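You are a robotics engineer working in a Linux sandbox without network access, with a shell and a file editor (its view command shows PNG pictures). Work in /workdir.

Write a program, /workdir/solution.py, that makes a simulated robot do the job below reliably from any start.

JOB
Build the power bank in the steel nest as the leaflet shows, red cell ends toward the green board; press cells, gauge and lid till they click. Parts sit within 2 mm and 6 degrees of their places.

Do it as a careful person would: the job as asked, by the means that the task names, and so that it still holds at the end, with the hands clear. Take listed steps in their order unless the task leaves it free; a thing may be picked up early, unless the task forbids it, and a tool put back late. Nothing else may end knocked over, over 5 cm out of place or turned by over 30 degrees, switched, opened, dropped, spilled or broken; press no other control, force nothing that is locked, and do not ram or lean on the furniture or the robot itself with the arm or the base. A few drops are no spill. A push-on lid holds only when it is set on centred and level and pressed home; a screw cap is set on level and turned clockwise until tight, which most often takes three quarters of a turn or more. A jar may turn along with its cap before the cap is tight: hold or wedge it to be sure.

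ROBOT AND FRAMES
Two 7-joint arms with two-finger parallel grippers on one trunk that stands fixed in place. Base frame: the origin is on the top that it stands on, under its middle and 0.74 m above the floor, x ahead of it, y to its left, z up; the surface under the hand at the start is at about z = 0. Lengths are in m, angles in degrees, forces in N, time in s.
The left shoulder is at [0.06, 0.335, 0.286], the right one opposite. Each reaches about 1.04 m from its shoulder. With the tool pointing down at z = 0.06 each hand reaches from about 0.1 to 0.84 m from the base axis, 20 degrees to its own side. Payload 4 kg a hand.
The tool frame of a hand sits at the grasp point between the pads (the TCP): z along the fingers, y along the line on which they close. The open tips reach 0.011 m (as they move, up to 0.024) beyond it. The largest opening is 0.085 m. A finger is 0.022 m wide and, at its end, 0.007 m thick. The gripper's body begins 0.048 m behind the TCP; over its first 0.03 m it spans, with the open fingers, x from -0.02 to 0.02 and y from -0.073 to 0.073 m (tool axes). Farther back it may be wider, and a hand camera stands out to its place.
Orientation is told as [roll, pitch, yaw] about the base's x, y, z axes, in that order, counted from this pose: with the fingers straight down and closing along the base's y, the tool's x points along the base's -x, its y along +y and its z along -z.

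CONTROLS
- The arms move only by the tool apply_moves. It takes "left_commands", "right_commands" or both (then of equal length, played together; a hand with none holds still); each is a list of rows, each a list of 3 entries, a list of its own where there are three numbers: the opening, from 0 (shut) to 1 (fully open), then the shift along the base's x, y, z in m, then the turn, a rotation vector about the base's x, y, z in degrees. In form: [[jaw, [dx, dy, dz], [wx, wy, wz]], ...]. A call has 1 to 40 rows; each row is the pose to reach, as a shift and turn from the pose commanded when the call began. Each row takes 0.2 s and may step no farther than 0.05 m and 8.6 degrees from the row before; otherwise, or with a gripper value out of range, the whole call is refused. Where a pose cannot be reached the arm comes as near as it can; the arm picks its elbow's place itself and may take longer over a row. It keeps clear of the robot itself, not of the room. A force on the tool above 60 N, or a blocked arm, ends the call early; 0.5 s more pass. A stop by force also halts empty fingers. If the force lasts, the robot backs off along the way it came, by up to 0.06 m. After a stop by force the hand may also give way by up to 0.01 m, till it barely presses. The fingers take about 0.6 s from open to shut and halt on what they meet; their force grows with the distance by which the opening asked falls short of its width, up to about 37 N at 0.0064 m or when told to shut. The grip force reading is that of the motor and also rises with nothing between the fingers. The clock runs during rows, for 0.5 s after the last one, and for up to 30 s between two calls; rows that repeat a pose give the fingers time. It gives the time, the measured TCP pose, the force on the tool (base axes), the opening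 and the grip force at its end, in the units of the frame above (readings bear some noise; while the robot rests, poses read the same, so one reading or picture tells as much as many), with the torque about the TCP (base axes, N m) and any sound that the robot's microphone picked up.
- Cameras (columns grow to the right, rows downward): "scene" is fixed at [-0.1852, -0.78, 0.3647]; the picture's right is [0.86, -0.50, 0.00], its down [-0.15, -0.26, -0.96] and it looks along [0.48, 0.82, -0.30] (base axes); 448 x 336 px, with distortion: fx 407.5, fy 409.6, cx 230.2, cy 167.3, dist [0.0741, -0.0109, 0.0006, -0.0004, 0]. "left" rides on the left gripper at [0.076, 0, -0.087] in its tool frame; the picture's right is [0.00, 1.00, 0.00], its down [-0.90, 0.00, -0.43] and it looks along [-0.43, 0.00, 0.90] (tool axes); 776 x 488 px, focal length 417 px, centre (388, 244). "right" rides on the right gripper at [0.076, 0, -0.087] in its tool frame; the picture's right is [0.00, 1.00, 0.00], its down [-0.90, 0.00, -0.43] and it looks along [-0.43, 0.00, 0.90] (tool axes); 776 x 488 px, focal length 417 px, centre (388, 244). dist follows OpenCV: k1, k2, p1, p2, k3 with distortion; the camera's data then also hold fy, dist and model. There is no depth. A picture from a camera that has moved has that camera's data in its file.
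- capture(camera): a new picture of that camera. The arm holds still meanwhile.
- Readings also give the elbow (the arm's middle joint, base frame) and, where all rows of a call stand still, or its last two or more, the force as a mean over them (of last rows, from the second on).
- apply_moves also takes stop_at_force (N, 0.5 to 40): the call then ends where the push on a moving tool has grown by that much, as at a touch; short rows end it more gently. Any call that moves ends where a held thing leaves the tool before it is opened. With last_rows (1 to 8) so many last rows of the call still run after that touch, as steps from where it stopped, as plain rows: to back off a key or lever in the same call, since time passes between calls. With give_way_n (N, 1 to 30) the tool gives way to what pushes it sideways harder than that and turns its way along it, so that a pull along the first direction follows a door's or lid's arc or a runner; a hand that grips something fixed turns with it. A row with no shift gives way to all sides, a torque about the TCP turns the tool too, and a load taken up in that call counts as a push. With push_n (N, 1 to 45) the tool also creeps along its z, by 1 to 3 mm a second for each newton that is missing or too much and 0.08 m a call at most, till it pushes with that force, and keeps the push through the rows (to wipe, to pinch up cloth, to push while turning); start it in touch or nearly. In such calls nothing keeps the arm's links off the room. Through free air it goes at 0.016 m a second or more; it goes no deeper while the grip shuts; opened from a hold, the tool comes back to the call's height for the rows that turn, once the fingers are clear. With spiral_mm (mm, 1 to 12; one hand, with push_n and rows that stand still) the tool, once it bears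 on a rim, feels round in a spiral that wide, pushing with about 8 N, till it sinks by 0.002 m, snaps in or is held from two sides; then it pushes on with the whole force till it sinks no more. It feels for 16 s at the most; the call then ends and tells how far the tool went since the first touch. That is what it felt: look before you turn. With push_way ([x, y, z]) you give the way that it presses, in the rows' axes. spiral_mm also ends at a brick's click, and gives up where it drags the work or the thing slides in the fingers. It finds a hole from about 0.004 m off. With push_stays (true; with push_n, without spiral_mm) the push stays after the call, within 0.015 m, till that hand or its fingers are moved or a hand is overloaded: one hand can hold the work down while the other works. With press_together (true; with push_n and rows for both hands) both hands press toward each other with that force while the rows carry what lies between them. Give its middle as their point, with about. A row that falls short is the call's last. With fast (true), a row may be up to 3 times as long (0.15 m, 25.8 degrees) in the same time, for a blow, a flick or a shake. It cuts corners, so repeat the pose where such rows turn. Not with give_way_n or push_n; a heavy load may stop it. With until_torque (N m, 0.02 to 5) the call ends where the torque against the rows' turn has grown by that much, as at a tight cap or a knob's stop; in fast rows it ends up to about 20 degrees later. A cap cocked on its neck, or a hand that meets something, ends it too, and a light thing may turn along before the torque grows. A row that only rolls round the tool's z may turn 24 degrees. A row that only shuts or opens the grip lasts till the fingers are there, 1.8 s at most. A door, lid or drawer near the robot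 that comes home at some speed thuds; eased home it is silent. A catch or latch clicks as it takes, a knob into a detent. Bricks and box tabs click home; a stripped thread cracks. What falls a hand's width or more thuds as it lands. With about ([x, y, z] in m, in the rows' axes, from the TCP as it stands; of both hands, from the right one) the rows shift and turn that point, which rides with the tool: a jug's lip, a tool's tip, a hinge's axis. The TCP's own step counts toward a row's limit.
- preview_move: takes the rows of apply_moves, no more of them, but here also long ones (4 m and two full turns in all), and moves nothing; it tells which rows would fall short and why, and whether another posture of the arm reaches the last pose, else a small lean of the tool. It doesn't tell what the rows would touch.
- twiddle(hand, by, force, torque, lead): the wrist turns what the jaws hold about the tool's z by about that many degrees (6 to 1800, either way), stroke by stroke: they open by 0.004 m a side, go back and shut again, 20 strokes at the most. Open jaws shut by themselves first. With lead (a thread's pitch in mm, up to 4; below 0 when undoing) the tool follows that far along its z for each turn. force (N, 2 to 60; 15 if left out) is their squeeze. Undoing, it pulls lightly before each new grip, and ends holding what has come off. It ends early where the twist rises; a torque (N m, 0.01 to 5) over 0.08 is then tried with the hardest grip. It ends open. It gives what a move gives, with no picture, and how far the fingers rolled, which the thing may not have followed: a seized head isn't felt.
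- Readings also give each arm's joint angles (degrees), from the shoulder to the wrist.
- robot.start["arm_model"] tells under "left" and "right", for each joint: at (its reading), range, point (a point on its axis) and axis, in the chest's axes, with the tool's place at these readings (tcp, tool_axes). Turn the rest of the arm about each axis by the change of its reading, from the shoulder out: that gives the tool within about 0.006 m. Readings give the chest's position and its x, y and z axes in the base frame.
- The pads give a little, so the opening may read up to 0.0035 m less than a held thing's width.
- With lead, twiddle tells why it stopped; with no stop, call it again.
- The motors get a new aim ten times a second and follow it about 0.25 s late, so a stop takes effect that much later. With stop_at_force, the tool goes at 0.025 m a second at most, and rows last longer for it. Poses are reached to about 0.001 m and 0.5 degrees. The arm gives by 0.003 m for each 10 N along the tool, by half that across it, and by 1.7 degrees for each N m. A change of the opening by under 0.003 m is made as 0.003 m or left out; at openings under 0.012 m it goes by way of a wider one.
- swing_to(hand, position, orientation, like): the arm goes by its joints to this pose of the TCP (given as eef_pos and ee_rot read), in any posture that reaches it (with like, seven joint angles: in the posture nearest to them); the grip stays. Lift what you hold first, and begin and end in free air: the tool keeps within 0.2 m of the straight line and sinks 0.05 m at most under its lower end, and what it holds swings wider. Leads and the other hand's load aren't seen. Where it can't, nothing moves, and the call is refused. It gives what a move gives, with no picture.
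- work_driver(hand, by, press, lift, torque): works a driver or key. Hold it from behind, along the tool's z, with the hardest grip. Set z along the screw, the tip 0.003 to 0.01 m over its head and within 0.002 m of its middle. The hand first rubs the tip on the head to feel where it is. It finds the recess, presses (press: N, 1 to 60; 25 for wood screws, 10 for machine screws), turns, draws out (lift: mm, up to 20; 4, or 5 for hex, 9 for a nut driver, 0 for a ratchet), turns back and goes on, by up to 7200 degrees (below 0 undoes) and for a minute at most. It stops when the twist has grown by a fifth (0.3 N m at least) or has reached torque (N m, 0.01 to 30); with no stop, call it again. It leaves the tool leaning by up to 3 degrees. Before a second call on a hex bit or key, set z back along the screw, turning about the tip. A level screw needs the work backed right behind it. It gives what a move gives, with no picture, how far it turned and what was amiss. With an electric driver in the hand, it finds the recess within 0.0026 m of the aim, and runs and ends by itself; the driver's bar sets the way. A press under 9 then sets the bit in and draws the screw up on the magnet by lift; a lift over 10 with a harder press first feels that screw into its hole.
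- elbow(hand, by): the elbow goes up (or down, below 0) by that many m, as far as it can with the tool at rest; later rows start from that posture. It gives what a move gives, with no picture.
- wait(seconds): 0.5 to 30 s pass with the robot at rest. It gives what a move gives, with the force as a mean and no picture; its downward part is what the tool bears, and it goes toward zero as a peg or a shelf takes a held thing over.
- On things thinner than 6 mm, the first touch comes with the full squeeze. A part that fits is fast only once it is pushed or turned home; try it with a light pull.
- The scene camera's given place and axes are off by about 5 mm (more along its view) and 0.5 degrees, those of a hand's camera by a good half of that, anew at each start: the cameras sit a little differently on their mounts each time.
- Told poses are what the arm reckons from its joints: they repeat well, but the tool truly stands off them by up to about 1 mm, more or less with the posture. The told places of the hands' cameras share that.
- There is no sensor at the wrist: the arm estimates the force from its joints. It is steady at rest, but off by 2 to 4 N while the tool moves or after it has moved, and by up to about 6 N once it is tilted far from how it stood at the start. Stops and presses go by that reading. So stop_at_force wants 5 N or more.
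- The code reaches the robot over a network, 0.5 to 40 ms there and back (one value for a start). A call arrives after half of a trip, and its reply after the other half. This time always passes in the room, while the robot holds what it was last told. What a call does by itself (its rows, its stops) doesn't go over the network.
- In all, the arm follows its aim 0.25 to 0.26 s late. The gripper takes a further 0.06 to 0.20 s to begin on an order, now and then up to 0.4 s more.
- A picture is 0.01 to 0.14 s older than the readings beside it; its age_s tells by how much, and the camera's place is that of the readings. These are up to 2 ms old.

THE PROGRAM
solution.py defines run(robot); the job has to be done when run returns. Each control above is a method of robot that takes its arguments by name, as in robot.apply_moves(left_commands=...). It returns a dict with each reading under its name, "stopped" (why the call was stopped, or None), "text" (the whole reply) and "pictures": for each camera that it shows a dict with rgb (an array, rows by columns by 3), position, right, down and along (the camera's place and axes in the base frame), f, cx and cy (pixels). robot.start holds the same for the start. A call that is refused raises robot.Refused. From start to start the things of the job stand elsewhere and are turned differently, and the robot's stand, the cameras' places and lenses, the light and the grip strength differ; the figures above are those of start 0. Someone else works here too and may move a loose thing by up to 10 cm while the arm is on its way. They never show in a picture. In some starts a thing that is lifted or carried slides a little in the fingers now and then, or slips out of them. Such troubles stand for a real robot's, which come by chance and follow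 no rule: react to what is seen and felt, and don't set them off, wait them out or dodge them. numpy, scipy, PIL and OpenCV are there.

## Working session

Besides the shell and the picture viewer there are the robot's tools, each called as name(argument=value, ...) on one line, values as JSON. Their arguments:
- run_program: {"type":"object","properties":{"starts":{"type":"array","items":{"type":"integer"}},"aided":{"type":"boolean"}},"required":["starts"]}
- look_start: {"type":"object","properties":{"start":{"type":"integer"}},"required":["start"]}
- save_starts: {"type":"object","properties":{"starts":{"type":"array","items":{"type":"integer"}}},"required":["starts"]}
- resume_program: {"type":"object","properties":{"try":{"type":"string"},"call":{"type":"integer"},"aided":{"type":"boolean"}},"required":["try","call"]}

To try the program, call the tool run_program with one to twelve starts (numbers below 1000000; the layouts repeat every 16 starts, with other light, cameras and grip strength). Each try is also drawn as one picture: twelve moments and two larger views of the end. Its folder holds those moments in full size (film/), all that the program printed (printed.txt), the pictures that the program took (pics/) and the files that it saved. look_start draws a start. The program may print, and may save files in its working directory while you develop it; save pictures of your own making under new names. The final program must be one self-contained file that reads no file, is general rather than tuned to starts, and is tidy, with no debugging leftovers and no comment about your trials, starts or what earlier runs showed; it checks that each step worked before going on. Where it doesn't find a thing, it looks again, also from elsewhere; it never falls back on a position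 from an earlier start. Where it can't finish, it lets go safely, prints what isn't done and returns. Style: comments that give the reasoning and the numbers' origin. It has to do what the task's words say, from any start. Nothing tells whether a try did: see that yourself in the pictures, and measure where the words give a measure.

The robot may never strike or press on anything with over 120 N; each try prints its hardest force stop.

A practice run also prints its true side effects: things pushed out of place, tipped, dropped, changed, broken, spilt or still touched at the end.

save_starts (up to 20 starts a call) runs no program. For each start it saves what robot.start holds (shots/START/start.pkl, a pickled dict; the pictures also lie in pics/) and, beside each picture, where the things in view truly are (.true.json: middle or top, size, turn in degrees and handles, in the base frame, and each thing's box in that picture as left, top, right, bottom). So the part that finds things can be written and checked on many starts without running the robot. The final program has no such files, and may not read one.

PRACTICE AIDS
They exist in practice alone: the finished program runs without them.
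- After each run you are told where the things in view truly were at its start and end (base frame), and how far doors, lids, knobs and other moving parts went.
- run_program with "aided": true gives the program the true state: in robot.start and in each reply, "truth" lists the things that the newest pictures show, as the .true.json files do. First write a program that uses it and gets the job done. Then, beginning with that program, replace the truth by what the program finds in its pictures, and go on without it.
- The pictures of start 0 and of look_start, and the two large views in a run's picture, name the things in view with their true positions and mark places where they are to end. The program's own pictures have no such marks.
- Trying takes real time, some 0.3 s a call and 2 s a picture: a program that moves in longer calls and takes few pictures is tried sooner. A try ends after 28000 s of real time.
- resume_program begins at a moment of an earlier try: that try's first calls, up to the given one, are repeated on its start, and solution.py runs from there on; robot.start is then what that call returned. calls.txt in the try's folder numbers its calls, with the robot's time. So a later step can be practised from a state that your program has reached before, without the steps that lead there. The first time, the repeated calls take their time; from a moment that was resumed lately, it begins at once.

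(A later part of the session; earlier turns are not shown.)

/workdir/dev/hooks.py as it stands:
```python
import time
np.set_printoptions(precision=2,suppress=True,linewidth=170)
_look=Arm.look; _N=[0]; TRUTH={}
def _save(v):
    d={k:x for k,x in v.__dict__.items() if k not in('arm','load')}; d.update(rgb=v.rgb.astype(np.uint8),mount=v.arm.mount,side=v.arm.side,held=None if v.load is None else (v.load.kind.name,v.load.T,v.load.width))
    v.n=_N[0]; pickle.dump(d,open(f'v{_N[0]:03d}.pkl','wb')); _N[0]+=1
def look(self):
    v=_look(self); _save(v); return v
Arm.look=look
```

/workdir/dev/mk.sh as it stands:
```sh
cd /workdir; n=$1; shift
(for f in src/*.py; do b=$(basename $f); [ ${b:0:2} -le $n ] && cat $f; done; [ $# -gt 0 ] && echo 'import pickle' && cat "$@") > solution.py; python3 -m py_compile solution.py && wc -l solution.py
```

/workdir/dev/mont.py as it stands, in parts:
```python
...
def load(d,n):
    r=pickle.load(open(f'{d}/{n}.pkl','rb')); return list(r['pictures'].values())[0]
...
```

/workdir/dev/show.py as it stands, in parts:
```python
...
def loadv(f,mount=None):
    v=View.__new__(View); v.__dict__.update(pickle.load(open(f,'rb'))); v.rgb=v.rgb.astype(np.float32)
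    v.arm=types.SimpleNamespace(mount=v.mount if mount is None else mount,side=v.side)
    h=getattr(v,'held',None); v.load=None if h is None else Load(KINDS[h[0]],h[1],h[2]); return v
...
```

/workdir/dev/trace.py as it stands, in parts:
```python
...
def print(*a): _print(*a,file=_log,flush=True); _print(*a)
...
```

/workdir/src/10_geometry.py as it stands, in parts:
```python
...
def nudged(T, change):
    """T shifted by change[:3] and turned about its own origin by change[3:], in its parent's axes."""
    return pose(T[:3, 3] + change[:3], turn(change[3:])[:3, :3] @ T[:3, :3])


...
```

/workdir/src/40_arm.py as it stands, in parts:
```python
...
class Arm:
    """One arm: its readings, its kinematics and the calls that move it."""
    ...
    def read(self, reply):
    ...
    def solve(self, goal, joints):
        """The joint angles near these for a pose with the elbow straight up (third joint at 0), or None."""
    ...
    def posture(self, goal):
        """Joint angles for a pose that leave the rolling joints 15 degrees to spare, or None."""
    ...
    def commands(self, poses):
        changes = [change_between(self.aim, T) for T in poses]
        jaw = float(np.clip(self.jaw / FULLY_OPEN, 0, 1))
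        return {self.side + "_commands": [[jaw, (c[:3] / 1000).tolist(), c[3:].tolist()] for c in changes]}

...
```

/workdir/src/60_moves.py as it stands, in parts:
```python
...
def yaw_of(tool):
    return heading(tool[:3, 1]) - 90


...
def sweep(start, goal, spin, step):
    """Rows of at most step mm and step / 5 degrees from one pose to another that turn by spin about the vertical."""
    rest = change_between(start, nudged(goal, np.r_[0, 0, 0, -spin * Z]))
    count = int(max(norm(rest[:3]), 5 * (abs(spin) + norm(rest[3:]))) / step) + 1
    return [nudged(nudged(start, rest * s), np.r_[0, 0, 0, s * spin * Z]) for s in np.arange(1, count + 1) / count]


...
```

```bash
cd /workdir; cat src/25_kinds.py; cat dev/trace.py; cat dev/plantest.py; cat dev/res.sh dev/log.sh dev/sum.sh
```

```text
# --------------------------------------------------------------------- parts

class Grip:
    """A hold on a part: the tool's pose in the part's frame and the width between the pads."""

    def __init__(self, tips, yaw, width, tilt=0.0, penalty=0.0):
        """tips is the point midway between the fingertips; at yaw 0 they close along the part's y."""
        self.tool = pose(tips) @ turn(Z * yaw) @ turn(Y * tilt) @ pose(Z * tip_reach(width), FINGERS_DOWN)
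        self.width, self.penalty = width, penalty


def grips(yaw, width, heights, offsets=(0,), tilts=(0,)):
    """Holds from above with the camera on either side. Later heights, offsets and tilts are second choices."""
    along = apply(turn(Z * yaw), X)
    return [Grip(along * offset + Z * height, yaw + side, width, tilt, 2 * i + (j + 1) // 2 * 2 + 4 * (k > 0))
            for i, height in enumerate(heights) for j, offset in enumerate(offsets)
            for k, tilt in enumerate(tilts) for side in (0, 180)]


class Kind:
    """A sort of thing: its shape, how it shows and lies, and how it is handled.

    colour: that of the patch by which it is found.
    rests: the turns in which it can lie; the first is the right way up.
    twins, axis: the turns that leave it the same; any turn about the axis does.
    holds: the grips with which it is fitted; pinches: (yaw, width) of those that can turn it over.
    drop: how far above its seat it may be let go and still be led there by slot, pins or rim.
    fall: the same for the bare board, without its toppling.
    top: the point on it that is pressed; clicks: whether it has a catch.
    plain: the share of its edges that it shows at least where it lies in the open.
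    """

    def __init__(self, name, solids, step=1.0, colour=None, rests=((0, 0, 0),), twins=(), axis=None,
                 holds=(), pinches=(), drop=1.0, fall=11.0, top=None, clicks=False, plain=0.5, count=1):
        self.name, self.model, self.colour = name, Model(solids, step), colour
        self.patch = np.vstack([s[0] for s in solids if s[1] == colour] or [self.model.corners])
        self.patch = self.patch[ConvexHull(self.patch).vertices]
        self.rests, self.twins = [turn(r) for r in rests], [np.eye(4)] + [turn(t) for t in twins]
        self.axis, self.holds, self.pinches = axis, holds, pinches
        self.drop, self.fall, self.top, self.clicks, self.plain, self.count = drop, fall, top, clicks, plain, count

    def alike(self, T):
        """The poses that put the part in the same place as T."""
        poses = []
        for P in (T @ twin for twin in self.twins):
            up, side = P[2, :3], X if self.axis is Z else Z
            if self.axis is None:
                poses.append(P)
            elif abs(up @ self.axis) > 0.8:
                poses += [P @ turn(self.axis * a) for a in range(0, 360, 15)]
            else:  # rolled by more than 16 degrees, a grip would put one finger on the floor
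                level = np.degrees(np.arctan2(np.cross(side, up) @ self.axis, side @ up))
                poses += [P @ turn(self.axis * (level + a)) for a in (0, -8, 8, -16, 16)]
        return poses

    def difference(self, A, B):
        """The distance and the least angle between two poses of the part."""
        turns = [inv(A) @ B @ twin for twin in self.twins]
        angles = [norm(turn_of(T)) if self.axis is None else angle_between(self.axis, T[:3, :3] @ self.axis)
                  for T in turns]
        return norm(A[:3, 3] - B[:3, 3]), min(angles)


# Tip heights: the pads ride up off a part unless they cover about 4 mm of it, and they have to
# stay above the rim, the ribs and the parts that are already in. The shell and the lid are taken
# low down, a cell 2 mm under its axis, the charger board by its edges, which stand out over its
# pedestal. The gauge's pads go between the USB sockets and the red plate, so 1.35 mm off its middle.
SHELL = Kind("shell", shell_solids(), 2, "white", holds=grips(0, 50, (2.5, 5), (0, -20, 20, -45, 45), (0, -8, 8)),
             top=(0, 0, 11.2))
LID = Kind("lid", lid_solids(), 2, "white", holds=grips(0, 50, (2.5, 4, 5.5), (0, -20, 20, -45, 45)),
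           drop=3.0, top=(0, 0, 11.9), clicks=True)
PLATES = {colour: Kind(colour + " plate", plate_solids(colour), 1, colour,
                       rests=[Y * a for a in (0, 90, 62)] + [X * 90], twins=[X * 180, Y * 180, Z * 180],
                       holds=grips(90, 3, (2.5, 3.8), (0, -4, 4, -12, 12)), pinches=[(0, 44.7), (90, 3)],
                       drop=3.5, fall=0, top=(0, 0, PLATE_HALF_HEIGHT)) for colour in SLOTS}
CELL = Kind("cell", cell_solids(), 1.5, "blue", rests=[Y * a for a in (0, 90, -90)], axis=X,
            holds=grips(0, 2 * CELL_RADIUS, (-2.2,), (0, -10, 10), (0, -10, 10)), pinches=[(0, 2 * CELL_RADIUS)],
            drop=13.0, top=(0, 0, CELL_RADIUS), clicks=True, count=4)
CHARGER = Kind("charger board", charger_solids(), 1, "green", rests=[Y * a for a in (0, 90, 180)],
               holds=grips(0, 29.66, (2.2,), (11.5,)) + grips(0, 41.9, (-2.4,), (0, 3)), pinches=[(0, 41.9)],
               drop=3.3, top=(6, 0, 7.85), plain=0.35)
GAUGE = Kind("gauge", gauge_solids(), 0.8, "black", rests=[Y * a for a in (0, 90, 180)] + [X * 90], twins=[Z * 180],
             holds=grips(0, 20, (3.2,), (-1.35,)), pinches=[(0, 20), (90, 12)], drop=2.2, top=(0, 0, 8), clicks=True)
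BUTTON = Kind("button", button_solids(), 0.8, "orange", rests=[Y * 0, Y * 90], twins=[Y * 180], axis=Z,
              holds=grips(90, 10, (0.8,), (2.5,)), pinches=[(0, 10)], drop=1.6, plain=0.45)
LOOSE = [SHELL, LID, CELL, CHARGER, PLATES["red"], PLATES["yellow"], BUTTON, PLATES["black"], GAUGE]

NEST = Kind("nest", nest_solids(), 2, twins=[Z * 180])
BOARD = Kind("job board", board_solids(), 3)
TABLE = Kind("table", [(box((-900, 900), (-600, 420), (-30, 0)), "ground")], 500)  # in the board's frame
# The leaflet's sheet leans back by 30 degrees from its front edge; the hands keep out of all that is under it.
SHEET = Kind("sheet", [(apply(pose(Z * 6.3) @ turn(X * 60), box((-210, 210), (0, 300), (-4, 0))), "white")], 6)
LEAFLET = Kind("leaflet", [(np.vstack([box((-214, 214), (-1, 230), (0, 6.3)), box((-214, 214), (149, 230), (268,))]),
                            "hand")], 8)
# In the base frame: the arms' columns (50 mm, and the 22 mm that the robot keeps from them), and the
# post between them with its foot and its bracket.
STAND = Kind("stand", [(prism(circle(72, (60, y), 12), 0, 360), "hand") for y in (-335, 335)]
             + [(prism(circle(52, corners=12), 0, 88), "hand"), (box((-60, 75), (-27, 27), (86, 110)), "hand"),
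                (box((-60, 25), (-25, 25), (110, 700)), "hand")], 8)


class Thing:
    def __init__(self, kind, T):
        self.kind, self.T = kind, T
        self.base = self.seat = None  # what it has been fitted to, and its proper pose there
        self.credit = 0.0  # how well it was seen, less what has gone wrong with it
        self.laid = False  # whether the robot has put it there, and so knows which way round it is

    @property
    def body(self):
        return self.kind.model, self.T

    @property
    def corners(self):
        return apply(self.T, self.kind.model.corners)
# development tracing
import functools
_t0=time.process_time(); _calls=[0]
def _wrap(cls,name,post):
    f=getattr(cls,name)
    @functools.wraps(f)
    def g(self,*a,**k):
        r=f(self,*a,**k); post(self,r,*a,**k); return r
    setattr(cls,name,g)
_log=open('log.txt','w'); _print=print
def print(*a): _print(*a,file=_log,flush=True); _print(*a)
def _p(*a): _print(f'[{_calls[0]} v{_N[0]-1} {time.process_time()-_t0:.0f}s]',*a,file=_log,flush=True)
def _count(self,r,reply):
    if self.side=='left' or reply.get('time',0)>0: pass
    Arm.reply=reply
PREVIEW_COUNTS=1
class _Robot:
    def __init__(s,r): s._r=r
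    def __getattr__(s,n):
        f=getattr(s._r,n)
        if n in('apply_moves','capture','elbow','swing_to','wait'):
            def g(*a,**k):
                r=f(*a,**k); _calls[0]+=1
                if n=='capture': TRUTH['t']=r.get('truth')
                if r.get('stopped') or (r.get('heard') and 'snap' not in str(r['heard'])): _p('!!',r.get('stopped'),r.get('heard'))
                return r
            return g
        if n=='preview_move':
            def g(*a,**k):
                r=f(*a,**k); _calls[0]+=PREVIEW_COUNTS
                if 'short' in r['text']: _p('!! preview',r['text'][:200])
                return r
            return g
        return f
_NAMES={'shell':'power bank shell','lid':'power bank lid','cell':'round cell','gauge':'charge gauge','button':'push button'}
def _true(kind,T,frame=np.eye(4)):
    c=apply(T,(kind.model.low+kind.model.high)/2); n=_NAMES.get(kind.name,kind.name.replace(' plate',' contact plate'))
    m=[t for t in TRUTH.get('t') or [] if t['name']==n]
    if not m: return ''
    t=min(m,key=lambda t:norm(1000*np.array(t['centre'])-c))
    return f"true-est {((1000*np.array(t['centre'])-c)@frame[:3,:3]).round(1)} yaw {t['yaw']} tilt {t['tilt']}"
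def _measure(self,fit,views,kind,T,spread,but=(),reach=16,frame=None,riders=()):
    if any(isinstance(b,Load) for b in but): _p('   load',reach,round(fit.share,2),fit.x,round(fit.doubt[:3].max(),2),_true(kind,fit.T,views[0].tool) if reach>8 else '')
    elif kind is NEST or reach==4: _p('   ref',kind.name,round(fit.share,2),fit.x)
    elif kind in (SHEET,BOARD): _p('  ',kind.name,round(fit.share,2),int(fit.length),fit.x)
    elif reach==10: _p('   last look',round(fit.share,2),fit.x)
_wrap(World,'measure',_measure)
def _review(self,r,views,part):
    b=inv(self.nest.T)@part.T
    _p('seen',part.kind.name,'at',part.T[:3,3].round(1),'in nest',b[:3,3],turn_of(b).round(1),views[0].arm.side,_true(part.kind,part.T))
_wrap(World,'review',_review)
_wrap(World,'good_fits',lambda s,r,views,kind,poses,*a:len(views)>1 and _p('   fits',len(poses),[(int(f.score),float(round(f.share,2)),round(angle_between(f.T[:3,2],Z))) for f in sorted(r,key=lambda f:-f.score)[:5]]))
_wrap(Planner,'plan',lambda s,r,part,goal:_p('plan',r.arm.side,'w',r.grip.width,'pen',round(r.grip.penalty,1),'open',r.opening,'yaw',round(yaw_of(r.lying@r.grip.tool)),'tilt',round(angle_between((r.lying@r.grip.tool)[:3,2],-Z)),'stage',None if r.stage is None else r.stage[:3,3]))
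_wrap(Arm,'lower',lambda s,r,goal,*a,**k:_p('   lower',a,k,'short',round(r,2),'F',s.force,'open',s.opening,s.heard))
_wrap(Job,'pick',lambda s,r,part,plan:_p('picked',plan.arm.opening,plan.arm.joints[2]))
_install=Job.install
def install(self,kind,base,seat):
    pickle.dump(dict(things=[(t.kind.name,t.T,None if t.base is None else self.world.things.index(t.base),t.credit) for t in self.world.things],arms=[(a.aim,a.jaw,a.mount) for a in self.arms],active=self.arms.index(self.active)),open(f'state{_calls[0]:04d}.pkl','wb'))
    _p('=====',kind.name); part=_install(self,kind,base,seat); _p('DONE',kind.name); return part
Job.install=install
_run=run
RESUME=None
def run(robot):
    if RESUME is None:
        pickle.dump(dict(robot.start),open('start.pkl','wb')); return _run(_Robot(robot))
    import os
    now=robot.start; r=_Robot(robot); r.start=pickle.load(open(os.path.dirname(RESUME)+'/start.pkl','rb'))
    pickle.dump(r.start,open('start.pkl','wb')); _calls[0]=int(RESUME[-8:-4])
    job=Job(r); s=pickle.load(open(RESUME,'rb')); K={k.name:k for k in LOOSE+[NEST,BOARD,TABLE,LEAFLET,STAND,SHEET]}
    w=job.world; w.things=[Thing(K[n],T) for n,T,b,c in s['things']]
    for t,(n,T,b,c) in zip(w.things,s['things']):
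        t.credit=c; t.base=None if b is None else w.things[b]
        if t.base is not None: t.seat=inv(t.base.T)@t.T if t.kind not in(SHELL,CHARGER) else pose(Z*8) if t.kind is SHELL else pose((74,0,11.7))
        if t.kind is NEST: w.nest=t
        if t.kind is BOARD: w.board=t
    for a,(aim,jaw,mount) in zip(job.arms,s['arms']):
        a.read(now); a.aim,a.jaw,a.mount=aim,jaw,mount
        if np.abs(change_between(a.aim,a.tool)).max()>3: a.aim,a.jaw=a.tool,a.opening
        if np.abs(change_between(a.first_tool,a.tool)).max()>30: a.open_views*=5
    job.active=job.arms[s['active']]
    if 'EXPERIMENT' in globals(): return EXPERIMENT(job)
    fitted={t.kind:t for t in w.assembly()}
    try:
        for kind,base,seat in list(job.steps())[len(w.assembly())-1:][:STEPS]:
            job.last_seen=None; fitted[kind]=job.install(kind,fitted[base],seat)
    except Trouble as t: print('NOT DONE',t)
    job.stand_clear()
STEPS=99
exec(open('/workdir/dev/show.py').read())
def job_of(d,f):
    r=types.SimpleNamespace(start=pickle.load(open(d+'/start.pkl','rb')))
    Arm.calibrate=lambda s,v:None
    j=Job(r); j.world=state(f); s=pickle.load(open(f,'rb'))
    for a,(aim,jaw,mount) in zip(j.arms,s['arms']): a.aim,a.jaw,a.mount=aim,jaw,mount
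    j.active=j.arms[s['active']]; return j
def say(j,part,goal):
    t=time.time()
    try:
        r=j.plan(part,goal); T=r.lying@r.grip.tool
        print(part.kind.name,apply(inv(j.world.board.T),part.T[:3,3]).round(),r.arm.side,'w',r.grip.width,'pen',round(r.grip.penalty,1),'open',r.opening,'yaw',round(yaw_of(T)),'tilt',round(angle_between(T[:3,2],-Z)),'stage',None if r.stage is None else (r.stage[:3,3].round(),round(angle_between(r.stage[:3,2],Z))),'tight',round(j.approach(part,T,r.grip.width)[0],1),f'{time.time()-t:.1f}s')
    except Trouble as e: print(part.kind.name,apply(inv(j.world.board.T),part.T[:3,3]).round(),e,f'{time.time()-t:.1f}s')
def why(j,part,goal,direct=True,n=12):
    for price,arm,grip,lying,rest in sorted(j.ways(part,goal,direct),key=lambda o:o[0])[:n]:
        T=lying@grip.tool; G=shifted(T,upward(T)*38); hb=hand_bulk(T,grip.width)
        hit=sorted((round(j.world.clearance(hb,[part],only=[t.kind]),1),t.kind.name) for t in j.world.things if t is not part)[:2]
        print(round(price,1),arm.side,'yaw',round(yaw_of(T)),'tilt',round(angle_between(T[:3,2],-Z)),'ik',arm.posture(T) is not None,arm.posture(goal@grip.tool) is not None,'room',round(j.world.clearance(hand_bulk(G,FULLY_OPEN),only=(LEAFLET,STAND)),1),'app',np.round(j.approach(part,T,grip.width),1),[(float(a),b) for a,b in hit])
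# res.sh RUN CALL [STEPS] [extra file]
cd /workdir; bash dev/mk.sh 99 dev/hooks.py dev/trace.py $4 >/dev/null
echo "RESUME='/workdir/runs/$1/state$(printf %04d $2).pkl'; STEPS=${3:-99}" >> solution.py
# log.sh RUN from-pattern nlines
awk "/$2/,0" /workdir/runs/$1/log.txt | grep -v " ref " | head -${3:-40} | sed -E 's/ +/ /g; s/0000000000+[0-9]//g; s/\{[^}]*\}//' | cut -c1-170
for d in "$@"; do for r in /workdir/runs/$d*; do echo "== $(basename $r) $(grep -c DONE $r/log.txt) done, $(wc -l < $r/calls.txt) calls"; grep -E '^[A-Za-z]|!!|stage \[' $r/log.txt | sed -E 's/ +/ /g' | cut -c1-150 | head -${N:-12}; done; done
```

```bash
cd /workdir; ls -d runs/021*; grep -n -m6 -B6 '!! preview' runs/021*13*/log.txt | sed -E 's/ +/ /g' | cut -c1-260 | head -40; cat dev/show.py | head -60
```

```text
runs/021_start13
runs/021_start14
runs/021_start5
runs/021_start9
1-[7 v0 2s] job board 0.22 878 [ 0.35 1.16 -0.49 0. -0. -0.04]
2-[7 v0 2s] sheet 0.93 1452 [ 0.27 -1.03 0.3 -0. -0. -0.2 ]
3-[7 v0 2s] ref nest 0.85 [-0.43 -0.31 0.36 0.04 0. -0.03]
4-[7 v0 2s] ref nest 0.85 [-0.28 0.05 0.36 0.04 0. 0.13]
5:[26 v4 7s] !! preview right hand would fall short: row 12, 13, 14, 15, 16, 17, 18, 19, 20, 21, 22, 23 (row 12: joint 6, 7 at its end (1 is at the shoulder); short by 0.01 m and 140.0 degrees; another posture of the arm rea
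6:[27 v4 7s] !! preview right hand would fall short: row 12, 13, 14, 15, 16, 17, 18, 19, 20, 21, 22 (row 12: joint 6, 7 at its end (1 is at the shoulder); short by 0.009 m and 139.0 degrees; another posture of the arm reache
7:[28 v4 7s] !! preview right hand would fall short: row 12, 13, 14, 15, 16, 17, 18, 19, 20, 21 (row 12: joint 6, 7 at its end (1 is at the shoulder); short by 0.009 m and 137.0 degrees; another posture of the arm reaches th
8:[29 v4 7s] !! preview right hand would fall short: row 24, 25, 26, 27, 28, 29, 30, 31, 32, 33, 34 (row 24: joint 6, 7 at its end (1 is at the shoulder); short by 0.008 m and 161.0 degrees; another posture of the arm reache
9:[30 v4 7s] !! preview right hand would fall short: row 25, 26, 27, 28, 29, 30, 31, 32, 33 (row 25: joint 6, 7 at its end (1 is at the shoulder); short by 0.008 m and 157.0 degrees; another posture of the arm reaches the la
10:[31 v4 7s] !! preview right hand would fall short: row 25, 26, 27, 28, 29, 30, 31 (row 25: joint 6, 7 at its end (1 is at the shoulder); short by 0.006 m and 153.0 degrees; another posture of the arm reaches the last pose)
exec(open('/workdir/dev/lib.py').read()); exec(source(99))
import time,types
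np.set_printoptions(precision=2,suppress=True,linewidth=170)
KINDS={k.name:k for k in LOOSE+[NEST,BOARD,TABLE,LEAFLET,STAND]}
def loadv(f,mount=None):
    v=View.__new__(View); v.__dict__.update(pickle.load(open(f,'rb'))); v.rgb=v.rgb.astype(np.float32)
    v.arm=types.SimpleNamespace(mount=v.mount if mount is None else mount,side=v.side)
    h=getattr(v,'held',None); v.load=None if h is None else Load(KINDS[h[0]],h[1],h[2]); return v
def loadrun(d):
    vs=[loadv(f) for f in sorted(glob.glob(d+'/v[0-9]*.pkl'))]
    last={v.side:v.mount for v in vs}
    for v in vs: v.arm.mount=last[v.side]
    return vs
def cropv(v,P,half,out=400,gain=1.3):
    q=apply(inv(v.camera),P); u=project(v,q); r=half*v.focal/q[2]; s=out/(2*r)
    return np.clip(cv2.warpAffine(v.rgb,np.array([[-s,0,out/2+s*u[0]],[0,-s,out/2+s*u[1]]]),(out,out),flags=cv2.INTER_CUBIC)*gain,0,255).astype(np.uint8)
NAMES={'power bank shell':'shell','black contact plate':'black plate','yellow contact plate':'yellow plate','red contact plate':'red plate','charger board':'charger board','push button':'button','round cell':'cell','charge gauge':'gauge','power bank lid':'lid','assembly nest':'nest','battery job board':'job board'}
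def truth(start):
    out=[]
    for f in glob.glob(f'/workdir/shots/{start%16}/pics/*.true.json'):
        d=json.load(open(f)); d=d if isinstance(d,list) else d.get('things',d)
        for t in d:
            n=NAMES.get(t['name']); p=1000*np.array(t.get('centre',(0,0,0)))
            if n and not any(o[0]==n and norm(o[1]-p)<3 for o in out): out.append((n,p,(t.get('yaw'),t.get('tilt'))))
    return out
def centre(t): return apply(t.T,(t.kind.model.low+t.kind.model.high)/2)
def world_of(d):
    s=pickle.load(open(d+'/world.pkl','rb')); w=World(); w.board=w.add(BOARD,s['board']); w.add(TABLE,s['board']); w.add(LEAFLET,s['board']); w.nest=w.add(NEST,s['nest']); return w,s['first']
def state(f):
    s=pickle.load(open(f,'rb')); w=World(); w.things=[Thing(KINDS[n],T) for n,T,b,c in s['things']]
    for t,(n,T,b,c) in zip(w.things,s['things']):
        t.credit=c; t.base=None if b is None else w.things[b]
        if t.base is not None: t.seat=inv(t.base.T)@t.T if t.kind not in(SHELL,CHARGER) else pose(Z*8) if t.kind is SHELL else pose((74,0,11.7))
        if t.kind is NEST: w.nest=t
        if t.kind is BOARD: w.board=t
    return w
def vv(d,*ns): return [loadv(f'{d}/v{n:03d}.pkl') for n in ns]
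```

```bash
cd /workdir; python3 -c "
import pickle,numpy as np
s=pickle.load(open('shots/13/start.pkl','rb')) if __import__('os').path.exists('shots/13/start.pkl') else None
m=s['arm_model']['right']
for k,v in m.items(): print(k,np.round(v,3).tolist() if k!='x' else v)
print(s['left_joint angles'],s['right_joint angles'],s['left_eef_pos'],s['right_eef_pos'],s['left_ee_rot'],s['right_ee_rot'])
"; head -30 runs/021*13*/calls.txt | cut -c1-220
```

```text
at [-41.6, 39.35, -77.23, 88.65, 38.54, 83.03, 142.41]
range [[-175.0, 175.0], [-126.0, 126.0], [-175.0, 175.0], [2.0, 145.0], [-175.0, 175.0], [-117.0, 117.0], [-175.0, 175.0]]
point [[0.06, -0.33, -0.128], [0.056, -0.334, 0.0], [0.152, -0.427, 0.163], [0.249, -0.512, 0.329], [0.41, -0.381, 0.308], [0.493, -0.317, 0.295], [0.493, -0.317, 0.128]]
axis [[0.0, 0.0, 1.0], [0.664, 0.748, 0.0], [-0.474, 0.421, -0.773], [-0.417, 0.666, 0.618], [-0.786, -0.606, 0.122], [-0.61, 0.792, -0.0], [0.0, 0.0, 1.0]]
1 2.1 s apply_moves
2 3.5 s apply_moves
3 3.5 s preview_move
4 5.6 s apply_moves
5 7.0 s elbow
6 8.1 s apply_moves
7 8.1 s capture
8 9.8 s preview_move
9 11.9 s apply_moves
10 13.0 s apply_moves
11 13.1 s capture
12 14.0 s preview_move
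13 15.8 s apply_moves
14 16.6 s elbow
15 17.7 s apply_moves
16 17.7 s capture
17 19.1 s preview_move
18 21.1 s apply_moves
19 22.4 s elbow
20 23.5 s apply_moves
21 23.5 s capture
22 25.2 s preview_move
23 27.0 s apply_moves
24 28.1 s apply_moves
25 28.1 s capture
26 28.4 s preview_move
27 28.5 s preview_move
28 28.6 s preview_move
29 28.7 s preview_move
30 28.8 s preview_moveTraceback (most recent call last):
  File "<string>", line 5, in <module>
    for k,v in m.items(): print(k,np.round(v,3).tolist() if k!='x' else v)
                                  ~~~~~~~~^^^^^
    return _wrapfunc(a, 'round', decimals=decimals, out=out)
    return _wrapit(obj, method, *args, **kwds)
    result = getattr(arr, method)(*args, **kwds)
numpy._core._exceptions._UFuncOutputCastingError: Cannot cast ufunc 'multiply' output from dtype('float64') to dtype('bool') with casting rule 'same_kind'
```

```bash
cd /workdir; cat > dev/x_joint.py <<'E'
def run(robot):
    np.set_printoptions(precision=1,suppress=True,linewidth=170)
    s=robot.start
    for k in ('right_joint angles','right_eef_pos','right_ee_rot','right_elbow','left_joint angles','left_eef_pos'): _print(k,s[k])
    r=types.SimpleNamespace(start=pickle.load(open('/workdir/runs/021_start13/start.pkl','rb')))
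    Arm.calibrate=lambda s,v:None
    a=Arm(r,'right'); a.read(s); a.aim=a.tool; a.robot=robot
    _print('mine',a.posture(a.tool),a.solve(a.tool,a.joints))
    for spin in (-170,-90,-30,30,90,170):
        rows=sweep(a.aim,nudged(a.aim,np.r_[0,0,0,0,0,spin]),spin,40)
        _print(spin,a.solve(rows[0],a.joints),robot.preview_move(**a.commands(rows))['text'][:400])
import types
E
ls runs/021_start13/start.pkl; bash dev/mk.sh 99 dev/hooks.py dev/trace.py dev/x_joint.py
```

```text
runs/021_start13/start.pkl
1841 solution.py
```

resume_program(try="021_start13", call=25, aided=true)

```text
start 13: the program ran to its end; ended at 28 s after 6 calls; force stops 0; side effects: none; picture: runs/022_start13/film.png
truly, at the start (base frame, m): power bank shell middle [0.411, -0.064, 0.016], turned -90.0 degrees; black contact plate middle [0.464, -0.284, 0.009], turned 3.0 degrees; yellow contact plate middle [0.418, -0.23, 0.017], turned 115.0 degrees; red contact plate middle [0.41, -0.352, 0.006], turned 144.0 degrees; charger board middle [0.258, -0.229, 0.02], turned 0.0 degrees; push button middle [0.206, -0.348, 0.006], turned 24.0 degrees; round cell middle [0.434, 0.102, 0.017], turned 49.0 degrees; round cell middle [0.345, 0.139, 0.017], turned 11.0 degrees; round cell middle [0.289, 0.131, 0.017], turned 90.0 degrees; round cell middle [0.403, 0.219, 0.015], turned 103.0 degrees; charge gauge middle [0.288, -0.299, 0.02], turned -90.0 degrees; power bank lid middle [0.156, 0.08, 0.012], turned 106.0 degrees; power bank leaflet middle [0.58, -0.064, 0.133], turned -90.0 degrees; assembly nest middle [0.305, -0.064, 0.015], turned -90.0 degrees; battery job board middle [0.313, -0.064, 0.008], turned -90.0 degrees
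truly, at the end (base frame, m): power bank shell middle [0.411, -0.064, 0.016], turned -90.0 degrees; black contact plate middle [0.464, -0.284, 0.009], turned 3.0 degrees; yellow contact plate middle [0.418, -0.23, 0.017], turned 115.0 degrees; red contact plate middle [0.41, -0.352, 0.006], turned 144.0 degrees; charger board middle [0.258, -0.229, 0.02], turned 0.0 degrees; push button middle [0.206, -0.348, 0.006], turned 24.0 degrees; round cell middle [0.434, 0.102, 0.017], turned 49.0 degrees; round cell middle [0.345, 0.139, 0.017], turned 11.0 degrees; round cell middle [0.289, 0.131, 0.017], turned 90.0 degrees; round cell middle [0.403, 0.219, 0.015], turned 103.0 degrees; charge gauge middle [0.288, -0.299, 0.02], turned -90.0 degrees; power bank lid middle [0.156, 0.08, 0.012], turned 106.0 degrees; assembly nest middle [0.305, -0.064, 0.015], turned -90.0 degrees; battery job board middle [0.313, -0.064, 0.008], turned -90.0 degrees; power bank leaflet middle [0.58, -0.064, 0.133], turned -90.0 degrees
right_joint angles [-41.5, 37.2, -78.5, 83.4, 36.4, 88.4, 144.7]
right_eef_pos [0.4929, -0.317, 0.3101]
right_ee_rot [0.0, 0.0, 0.0]
right_elbow [0.24, -0.5029, 0.6252]
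left_joint angles [43.0, 32.0, -13.5, 83.8, 7.8, 65.1, 122.2]
left_eef_pos [0.3722, -0.0628, 0.2024]
mine None [  1.5  17.5   0.   85.   -0.   77.5 178.5]
-170 [  1.5  17.5   0.   85.   -0.   77.5 170.7] every row is in reach
-90 [  1.5  17.5   0.   85.   -0.   77.5 171. ] every row is in reach
-30 [  1.5  17.5   0.   85.   -0.   77.5 171. ] every row is in reach
30 [  1.5  17.5   0.   85.    0.   77.5 186. ] every row is in reach
90 [  1.5  17.5   0.   85.    0.   77.5 186. ] right hand would fall short: row 8, 9, 10, 11, 12 (row 8: joint 6, 7 at its end (1 is at the shoulder); short by 0.001 m and 3.0 degrees; another posture of the arm reaches the last pose)
170 [  1.5  17.5   0.   85.    0.   77.5 186.2] right hand would fall short: row 8, 9, 10, 11, 12, 13, 14, 15, 16, 17, 18, 19, 20, 21, 22 (row 8: joint 6, 7 at its end (1 is at the shoulder); short by 0.001 m and 5.0 degrees; another posture of the arm reaches the last pose)
```

```bash
cd /workdir; grep -v '!! preview' runs/021_start13/log.txt | grep -v ' ref ' | sed -E 's/ +/ /g' | cut -c1-200 | head -30; grep -c . runs/021_start13/calls.txt; grep -n -v -E 'apply_moves$|capture$|preview_move$|elbow$' runs/021_start13/calls.txt | head
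```

```text
[7 v0 2s] job board 0.22 878 [ 0.35 1.16 -0.49 0. -0. -0.04]
[7 v0 2s] sheet 0.93 1452 [ 0.27 -1.03 0.3 -0. -0. -0.2 ]
[53 v6 9s] job board 0.24 2302 [-0.78 -0.57 0.03 0.01 0. -0.15]
[53 v6 9s] sheet 0.93 1595 [-0.62 -0.26 -0.18 -0. -0. -0. ]
[53 v6 23s] ===== shell
shell: no camera gets near the shell
shell: no shell is to be seen
[146 v25 321s] !! stopped in row 11 (left hand): the arm was blocked (upper arm on something outside); the commanded pose is now the measured one None
shell: stopped in row 11 (left hand): the arm was blocked (upper arm on something outside); the commanded pose is now the measured one
shell: no shell is to be seen
shell: no shell is to be seen
shell: no shell is to be seen
shell: no shell is to be seen
shell: no shell is to be seen
shell: no shell is to be seen
shell: no shell is to be seen
shell: no shell is to be seen
shell: no shell is to be seen
shell: no shell is to be seen
shell: no shell is to be seen
shell: no shell is to be seen
shell: no shell is to be seen
Stopped because the shell couldn't be fitted. Not fitted: shell, black plate, yellow plate, red plate, cell, cell, cell, cell, charger board, gauge, button, lid.
152
```

```bash
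cd /workdir; cat src/50_find.py
```

```text
# ------------------------------------------------------------ finding things

# The range of hue (degrees) and the least saturations of the painted parts, after white balance.
HUES = dict(red=(-18, 13, (0.35, 0.5, 0.65)), orange=(13, 35, (0.45, 0.6)), yellow=(35, 65, (0.42, 0.55)),
            green=(80, 175, (0.1, 0.17, 0.28)), blue=(195, 240, (0.42, 0.55)), pink=(-35, 14, (0.17,)))
WAYS = circle(1)
SPINS = np.array([turn(Z * a)[:3, :3] for a in range(0, 360, 5)])
# A part in its seat shows 0.35 to 0.8 of its edges, one that isn't there under 0.3.
SEEN = 0.3


def patches(view, colour):
    """The convex outlines of a picture's patches of one colour, cut at several levels since the light varies."""
    rgb = cv2.GaussianBlur(view.rgb, (0, 0), 0.7) + 2
    grey = rgb.mean(2)

    def square(mm):
        return np.ones([max(3, int(mm * view.focal / view.camera[2, 3]) | 1)] * 2)

    if colour == "white":
        masks = [grey > level for level in np.geomspace(np.percentile(grey, 35), np.percentile(grey, 99), 12)]
    elif colour == "black":
        around = cv2.morphologyEx(cv2.medianBlur(grey, 5), cv2.MORPH_CLOSE, square(32))  # wider than any black part
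        masks = [grey < ratio * around for ratio in (0.76, 0.66, 0.56, 0.45)]
    else:
        cast = np.median((rgb / grey[..., None])[::8, ::8], axis=(0, 1))  # most of any picture is grey
        hue, saturation, _ = cv2.split(cv2.cvtColor((rgb / cast).astype(np.float32), cv2.COLOR_RGB2HSV))
        low, high, levels = HUES[colour]
        tinted = ((hue - low) % 360 < high - low) & (grey > 14)
        masks = [tinted & (saturation > level) for level in levels]
    outlines = []
    for mask in masks:
        mask = mask.astype(np.uint8)
        if colour in ("white", "green"):
            mask = cv2.morphologyEx(mask, cv2.MORPH_OPEN, square(0))
        if colour != "white":  # the sockets on the charger board cut its green into pieces
            mask = cv2.morphologyEx(mask, cv2.MORPH_CLOSE, square(10 if colour == "green" else 1.5))
        contours = cv2.findContours(mask, cv2.RETR_LIST, cv2.CHAIN_APPROX_SIMPLE)[0]
        outlines += [cv2.convexHull(c)[:, 0].astype(float) for c in contours if cv2.contourArea(c, True) < -6]
    return outlines


def on_level(view, pixels, z):
    """Where the rays through these pixels meet a level; rays near the horizon end 1 m away."""
    pixels = np.asarray(pixels, float)
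    rays = np.append((pixels - view.centre) / view.focal, np.ones_like(pixels[..., :1]), -1) @ view.camera[:3, :3].T
    return view.camera[:3, 3] + rays * np.minimum((view.camera[2, 3] - z) / np.maximum(-rays[..., 2:], 0.01), 1000)


def guesses(view, kind, outline, floor):
    """The (misfit, pose) at which a part that rests on the floor would have this outline.

    Outlines are compared by how far they reach in 24 directions, which also tells the shift between them.
    """
    reach = (outline @ WAYS.T).max(0) + 0.5
    middle = 2 * reach @ WAYS / len(WAYS)
    size = np.ptp(kind.patch, axis=0).max()
    found = []
    for rest in kind.rests:
        corners = apply(rest, kind.patch)
        centre = (corners.min(0) + corners.max(0)) / 2
        level = floor - apply(rest, kind.model.corners)[:, 2].min() + centre[2]
        spot = on_level(view, middle, level)
        seen = apply(inv(view.camera), spot + (corners - centre) @ SPINS.transpose(0, 2, 1))
        excess = reach - (project(view, seen) @ WAYS.T).max(1)
        shift = 2 * excess @ WAYS / len(WAYS)
        misfit = np.sqrt(((excess - shift @ WAYS.T) ** 2).mean(1)) * seen[..., 2].mean() / view.focal
        misfit /= 1.2 + 0.035 * size  # what blur, a lean and a wrong floor can add
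        for k in np.flatnonzero((misfit < 1) & (misfit <= np.roll(misfit, 1)) & (misfit <= np.roll(misfit, -1))):
            at = on_level(view, middle + shift[k], level) - SPINS[k] @ centre
            found.append((misfit[k], pose(at, SPINS[k]) @ rest))
    return found


def constellation(marks, spots, slack, least):
    """The level pose that puts the most of a thing's marks on the spots, or None; both are (x, y) lists."""
    marks, spots = [np.reshape(p, (-1, 2)) @ [1, 1j] for p in (marks, spots)]
    best, most = None, least
    for a, b in itertools.combinations(marks, 2):
        if abs(a - b) > 40:
            for i, j in np.argwhere(np.abs(np.abs(spots[:, None] - spots) - abs(a - b)) < slack):
                spin = np.exp(1j * np.angle((spots[j] - spots[i]) / (b - a)))
                origin = (spots[i] + spots[j] - spin * (a + b)) / 2
                gaps = np.abs((origin + spin * marks)[:, None] - spots).min(1)
                score = np.exp(-0.5 * (gaps / slack) ** 2).sum()
                if score > most:
                    best, most = pose((origin.real, origin.imag, 0)) @ turn(Z * np.angle(spin, deg=True)), score
    return best


class World:
    """What is known of the things on the table."""

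    def __init__(self):
        self.things = [Thing(STAND, np.eye(4))]
        self.board = self.nest = None

    def add(self, kind, T):
        self.things.append(Thing(kind, T))
        return self.things[-1]

    def loose(self, kinds=LOOSE):
        return [t for t in self.things if t.kind in kinds and t.base is None]

    def assembly(self):
        return [self.nest] + [t for t in self.things if t.base is not None]

    def carry_along(self, thing, T):
        """Gives a thing a new pose, and with it all that has been fitted to it."""
        for other in self.things:
            if other.base is thing:
                self.carry_along(other, T @ inv(thing.T) @ other.T)
        thing.T = T

    def floor(self, point):
        """The height of the table, the board or the assembly under a point."""
        drops = [t.kind.model.cast(apply(inv(t.T), (*point[:2], 100)), -t.T[2:3, :3])[0][0]
                 for t in self.things if t.kind in (TABLE, BOARD, NEST) or t.base is not None]
        return 100 - min(drops + [102])

    def clearance(self, bodies, but=(), only=None):
        """The least gap between some bodies and the things, up to 12 mm; below 0 where they overlap."""
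        gap = 12.0
        for thing in self.things:
            if thing in but or (only is not None and thing.kind not in only):
                continue
            shape = thing.kind.model
            for model, T in bodies:
                there = inv(thing.T) @ T
                corners = apply(there, model.corners)
                if np.maximum(shape.low - corners.max(0), corners.min(0) - shape.high).max() < gap:
                    gap = min(gap, -shape.depth_inside(apply(there, model.probes)).max(),
                              -model.depth_inside(apply(inv(there), shape.probes)).max())
        return gap

    def near(self, T, within, kinds):
        return [t for t in self.things if t.kind in kinds
                and norm(t.T[:3, 3] - T[:3, 3]) < within + t.kind.model.high.max()]

    def measure(self, views, kind, T, spread, but=(), reach=16, frame=np.eye(4), riders=()):
        """Fits a thing near the pose T to pictures; spread is in mm and degrees about the axes of frame.

        Riders are things that have been fitted to it, whose edges count as its own.
        """
        others = [t for t in self.near(T, 25 + kind.model.high.max(), LOOSE + [NEST]) if t not in [*but, *riders]]
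        scenes = [(v, inv(v.camera), v.hand(but) + [(t.kind.model, inv(v.camera) @ t.T) for t in others])
                  for v in views]
        members = [(kind.model, np.eye(4))] + [(t.kind.model, t.seat) for t in riders]
        start = inv(frame) @ T

        def layout(x):
            there = frame @ nudged(start, x)
            for view, seen, scene in scenes:
                bodies = [(model, seen @ there @ seat) for model, seat in members]
                for body in bodies:
                    yield view, *body, scene + [other for other in bodies if other is not body]

        fit = Fit(layout, spread, (reach, 5, 3), search=400)
        fit.T = frame @ nudged(start, fit.x)
        return fit

    def spots(self, views, colour, z, sizes):
        """The middles of the patches of one colour and of about these sizes, as if they lay at that height."""
        found = []
        for view in views:
            for outline in patches(view, colour):
                (x, y), radius = cv2.minEnclosingCircle(on_level(view, outline, z)[:, :2].astype(np.float32))
                if sizes[0] < 2 * radius < sizes[1] and all(norm(np.subtract(p, (x, y))) > 5 for p in found):
                    found.append((x, y))
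        return found

    def find_board(self, views):
        """The pattern of the 24 pink holders tells where the board is and which way it faces."""
        marks = [s[:, :2].mean(0) for s in BOARD.model.solids[1:]]
        T = constellation(marks, self.spots(views, "pink", BOARD_TOP + 6, (5, 34)), 3.5, 7)
        if T is not None:
            self.board = self.add(BOARD, T)
            self.refit_board(views)
        return T is not None

    def refit_board(self, views):
        """Measures the board, and the leaflet some 25 mm behind it; if that doesn't show, it gets room all round."""
        T = self.board.T = self.measure(views, BOARD, self.board.T, (1.5, 1.5, 0.7, 0.01, 0.01, 0.4), reach=8).T
        fit = self.measure(views, SHEET, T @ pose(170 * Y), (15, 4, 0.3, 0.01, 0.01, 0.8), reach=50, frame=T)
        places = [fit.T] if fit.share > 0.45 and fit.length > 600 else [T @ pose((x, 162, 0)) for x in (-28, 28)]
        self.things = [t for t in self.things if t.kind not in (TABLE, LEAFLET)]
        self.things += [Thing(TABLE, T)] + [Thing(LEAFLET, place) for place in places]

    def find_nest(self, views):
        """The nest belongs near the board's middle; if it has been pushed, its four black corners give it away."""
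        home = self.board.T @ pose((0, -8, BOARD_TOP))
        tried = [home] if self.nest is None else [self.nest.T]
        corners = constellation(np.multiply(SIGNS, (92.4, 18.4)),
                                self.spots(views, "black", home[2, 3] + 11, (28, 48)), 4.0, 2)
        if corners is not None and norm((corners - home)[:2, 3]) < 160:
            tried.append(shifted(corners, Z * home[2, 3]))
        fit = max((self.measure(views, NEST, T, (3, 3, 1, 0.1, 0.1, 1.5), self.assembly()) for T in tried),
                  key=lambda f: f.share)
        if fit.share < SEEN or fit.length < 300:
            return False
        T = max(NEST.alike(fit.T), key=lambda T: T[:3, 0] @ tried[0][:3, 0])
        self.nest = self.nest or self.add(NEST, T)
        self.carry_along(self.nest, T)
        return True

    def refit_assembly(self, views):
        """Measures the nest, the shell in it and the charger board in that; False if the nest isn't there.

        Each has about 0.3 mm of play in the one before. What is measured in the same picture as a part
        shares the camera's errors with it, so these drop out.
        """
        nest, *carriers = [t for t in self.assembly() if t.kind in (NEST, SHELL, CHARGER)]
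        fit = self.measure(views, NEST, nest.T, (1.2, 1.2, 0.8, 0.15, 0.15, 0.4), [nest], riders=carriers[:1])
        if fit.share < SEEN:
            return False
        self.carry_along(nest, fit.T)
        for thing in carriers:
            T = thing.base.T @ thing.seat
            fit = self.measure(views, thing.kind, T, (0.25, 0.25, 0.1, 0.05, 0.05, 0.2), [thing], reach=4)
            self.carry_along(thing, fit.T if fit.share > 0.25 else T)
        return True

    def explained(self, view, outline, colour, but, thorough):
        """Whether a patch belongs to something known. A thorough search also looks on top of known things."""
        pixels = outline.mean(0) + np.multiply.outer((0.3, 0.7), outline - outline.mean(0)).reshape(-1, 2)
        scene = view.hand() + [(t.kind.model, inv(view.camera) @ t.T) for t in self.things
                               if t not in but and t.kind not in (TABLE, BOARD)]
        depth, shown, _ = look_along(view, scene, pixels)
        known = np.isfinite(depth)
        if thorough:
            known &= (shown == COLOURS[colour]).all(1) | (shown == COLOURS["hand"]).all(1)
        return known.mean() > 0.55

    def candidates(self, view, kind, but=(), thorough=False):
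        """The likeliest poses of parts of one kind that a picture shows, apart from the known ones."""
        size = np.ptp(kind.patch, axis=0).max()
        found = []
        for outline in patches(view, kind.colour):
            flat = on_level(view, outline, 15)
            if 0.3 * size < norm(np.ptp(flat, axis=0)) < 2 * size + 15:
                floors = {round(self.floor(spot)) for spot in circle(6, flat.mean(0)[:2], 5)}
                tried = [guess for floor in floors for guess in guesses(view, kind, outline, floor)]
                if tried and not self.explained(view, outline, kind.colour, but, thorough):
                    found += tried
        poses = []
        for _, T in sorted(found, key=lambda guess: guess[0]):
            gaps = [kind.difference(T, P) for P in poses]
            if not any(d < 6 and a < 20 for d, a in gaps) and sum(d < 0.4 * size + 6 for d, _ in gaps) < 8:
                poses.append(T)
        return poses

    def good_fits(self, views, kind, poses, least, but=()):
        """Fits each pose and keeps those that every picture bears out and that rest on something.

        One picture alone tells the height less well than the floor does.
        """
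        tilt = 3 if kind is SHELL else 6
        fits = []
        for T in poses:
            fit = self.measure(views, kind, T, (2, 2, 2.5 if len(views) > 1 else 0.7, tilt, tilt, 3), but)
            lowest = apply(fit.T, kind.model.corners)[:, 2].min() - self.board.T[2, 3]
            if fit.share > least and fit.length > 25 and min(fit.found - 0.2 * fit.wanted) > -5 and -5 < lowest < 45:
                fits.append(fit)
        return fits

    def notice(self, view, sought=None):
        """Enters the loose parts that a picture shows at new places, and looks harder for a kind that is sought."""
        for kind in LOOSE:
            left = kind.count - sum(t.kind is kind for t in self.assembly()[1:])
            poses = self.candidates(view, kind, thorough=kind is sought) if left else []
            for fit in sorted(self.good_fits([view], kind, poses, kind.plain), key=lambda f: -f.score):
                outline = project(view, apply(inv(view.camera) @ fit.T, kind.patch))
                if (not self.explained(view, outline, kind.colour, (), kind is sought)
                        and all(norm((fit.T - t.T)[:3, 3]) > 16 for t in self.things if t.kind is kind)):
                    self.add(kind, fit.T).credit = fit.share
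            # Sightings beyond the number of parts are shadows and the like, unless they are about as good.
            ranked = sorted(self.loose([kind]), key=lambda t: -t.credit)
            for thing in ranked[left:]:
                if not left or thing.credit < 0.85 * ranked[left - 1].credit:
                    self.things.remove(thing)

    def review(self, views, part):
        """Measures a part in close pictures, in all the ways in which it may lie there, and then its neighbours."""
        kind = part.kind
        fresh = [T for view in views for T in self.candidates(view, kind, [part], thorough=True)]
        known = self.good_fits(views, kind, [part.T], SEEN if part.laid else 0.8 * kind.plain, [part])
        fits = known + self.good_fits(views, kind, fresh, 0.8 * kind.plain, [part])
        if not fits:
            self.things.remove(part)
            raise Trouble(f"the {kind.name} isn't where it was")

        def merit(fit):
            standing = max(T[2, 2] for T in kind.alike(fit.T)) > 0.9  # the usual way, and so the likelier
            return (fit.score / max(f.score for f in fits) - norm((fit.T - part.T)[:3, 3]) / 300
                    + 0.08 * standing + 0.15 * (part.laid and fit in known))

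        best = max(fits, key=merit)
        # A small part's lean is hard to see, so it is taken to lie level if that fits about as well.
        T = kind.alike(best.T)[0]
        axis = T[:3, np.argmax(np.abs(T[2, :3]))]
        lean = np.degrees(np.cross(axis * np.sign(axis[2]), Z))
        if norm(lean) < 9:
            level = self.measure(views, kind, nudged(T, np.r_[0, 0, 0, lean]), (1, 1, 1, 0.1, 0.1, 1), [part], 8)
            best = level if level.score > 0.75 * best.score else best
        part.T, part.credit = best.T, 1.0
        for other in self.near(part.T, 50 + kind.model.high.max(), LOOSE):
            if other is not part and other.base is None:
                fit = self.measure(views, other.kind, other.T, (1.5, 1.5, 1, 2, 2, 2), [other])
                if fit.share > SEEN and fit.length > 60:
                    other.T = fit.T
                elif fit.share < 0.25 and fit.wanted.sum() > 100:
                    self.things.remove(other)
        self.notice(views[0])

        # The arm's told height is off by up to 1 mm from place to place. A part that rests on the table,
        # the board or a pedestal (8 mm each) tells their height better than the board's distant fit.
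        rise = (part.corners[:, 2].min() - self.board.T[2, 3] + 4) % BOARD_TOP - 4
        if abs(rise) < 2 and part.corners[:, 2].min() < 19:
            for thing in self.things:
                if thing.kind in (TABLE, BOARD):
                    thing.T = shifted(thing.T, Z * rise)
```

```bash
cd /workdir; cat > /tmp/a.py <<'E'
exec(open('/workdir/dev/show.py').read())
d='runs/021_start13'
for n in (23,24,25,26):
    try:
        v=loadv(f'{d}/v{n:03d}.pkl'); print(n,v.side,v.tool[:3,3],round(yaw_of(v.tool)))
    except Exception as e: print(e)
import PIL.Image as I
ims=[np.array(I.open(f'shots/{s}/pics/000_scene.png').convert('RGB')) for s in (13,5,6,11,3,8)]
I.fromarray(np.vstack([np.hstack(ims[:3]),np.hstack(ims[3:])])).save('pics/m.png')
E
python3 /tmp/a.py; sed -n 140,152p runs/021_start13/calls.txt
```

```text
23 left [245.  137.7 202.6] 45
24 left [ 95.  -60.3 202.3] -165
25 left [ 92.5 155.1 202.3] -135
26 left [395.8 165.9 202.5] -180
140 330.2 s preview_move
141 332.2 s apply_moves
142 333.0 s elbow
143 334.1 s apply_moves
144 334.1 s capture
145 335.5 s preview_move
146 338.9 s apply_moves
147 339.5 s preview_move
148 341.4 s apply_moves
149 343.6 s elbow
150 344.8 s apply_moves
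151 344.8 s capture
152 375.9 s apply_moves
```

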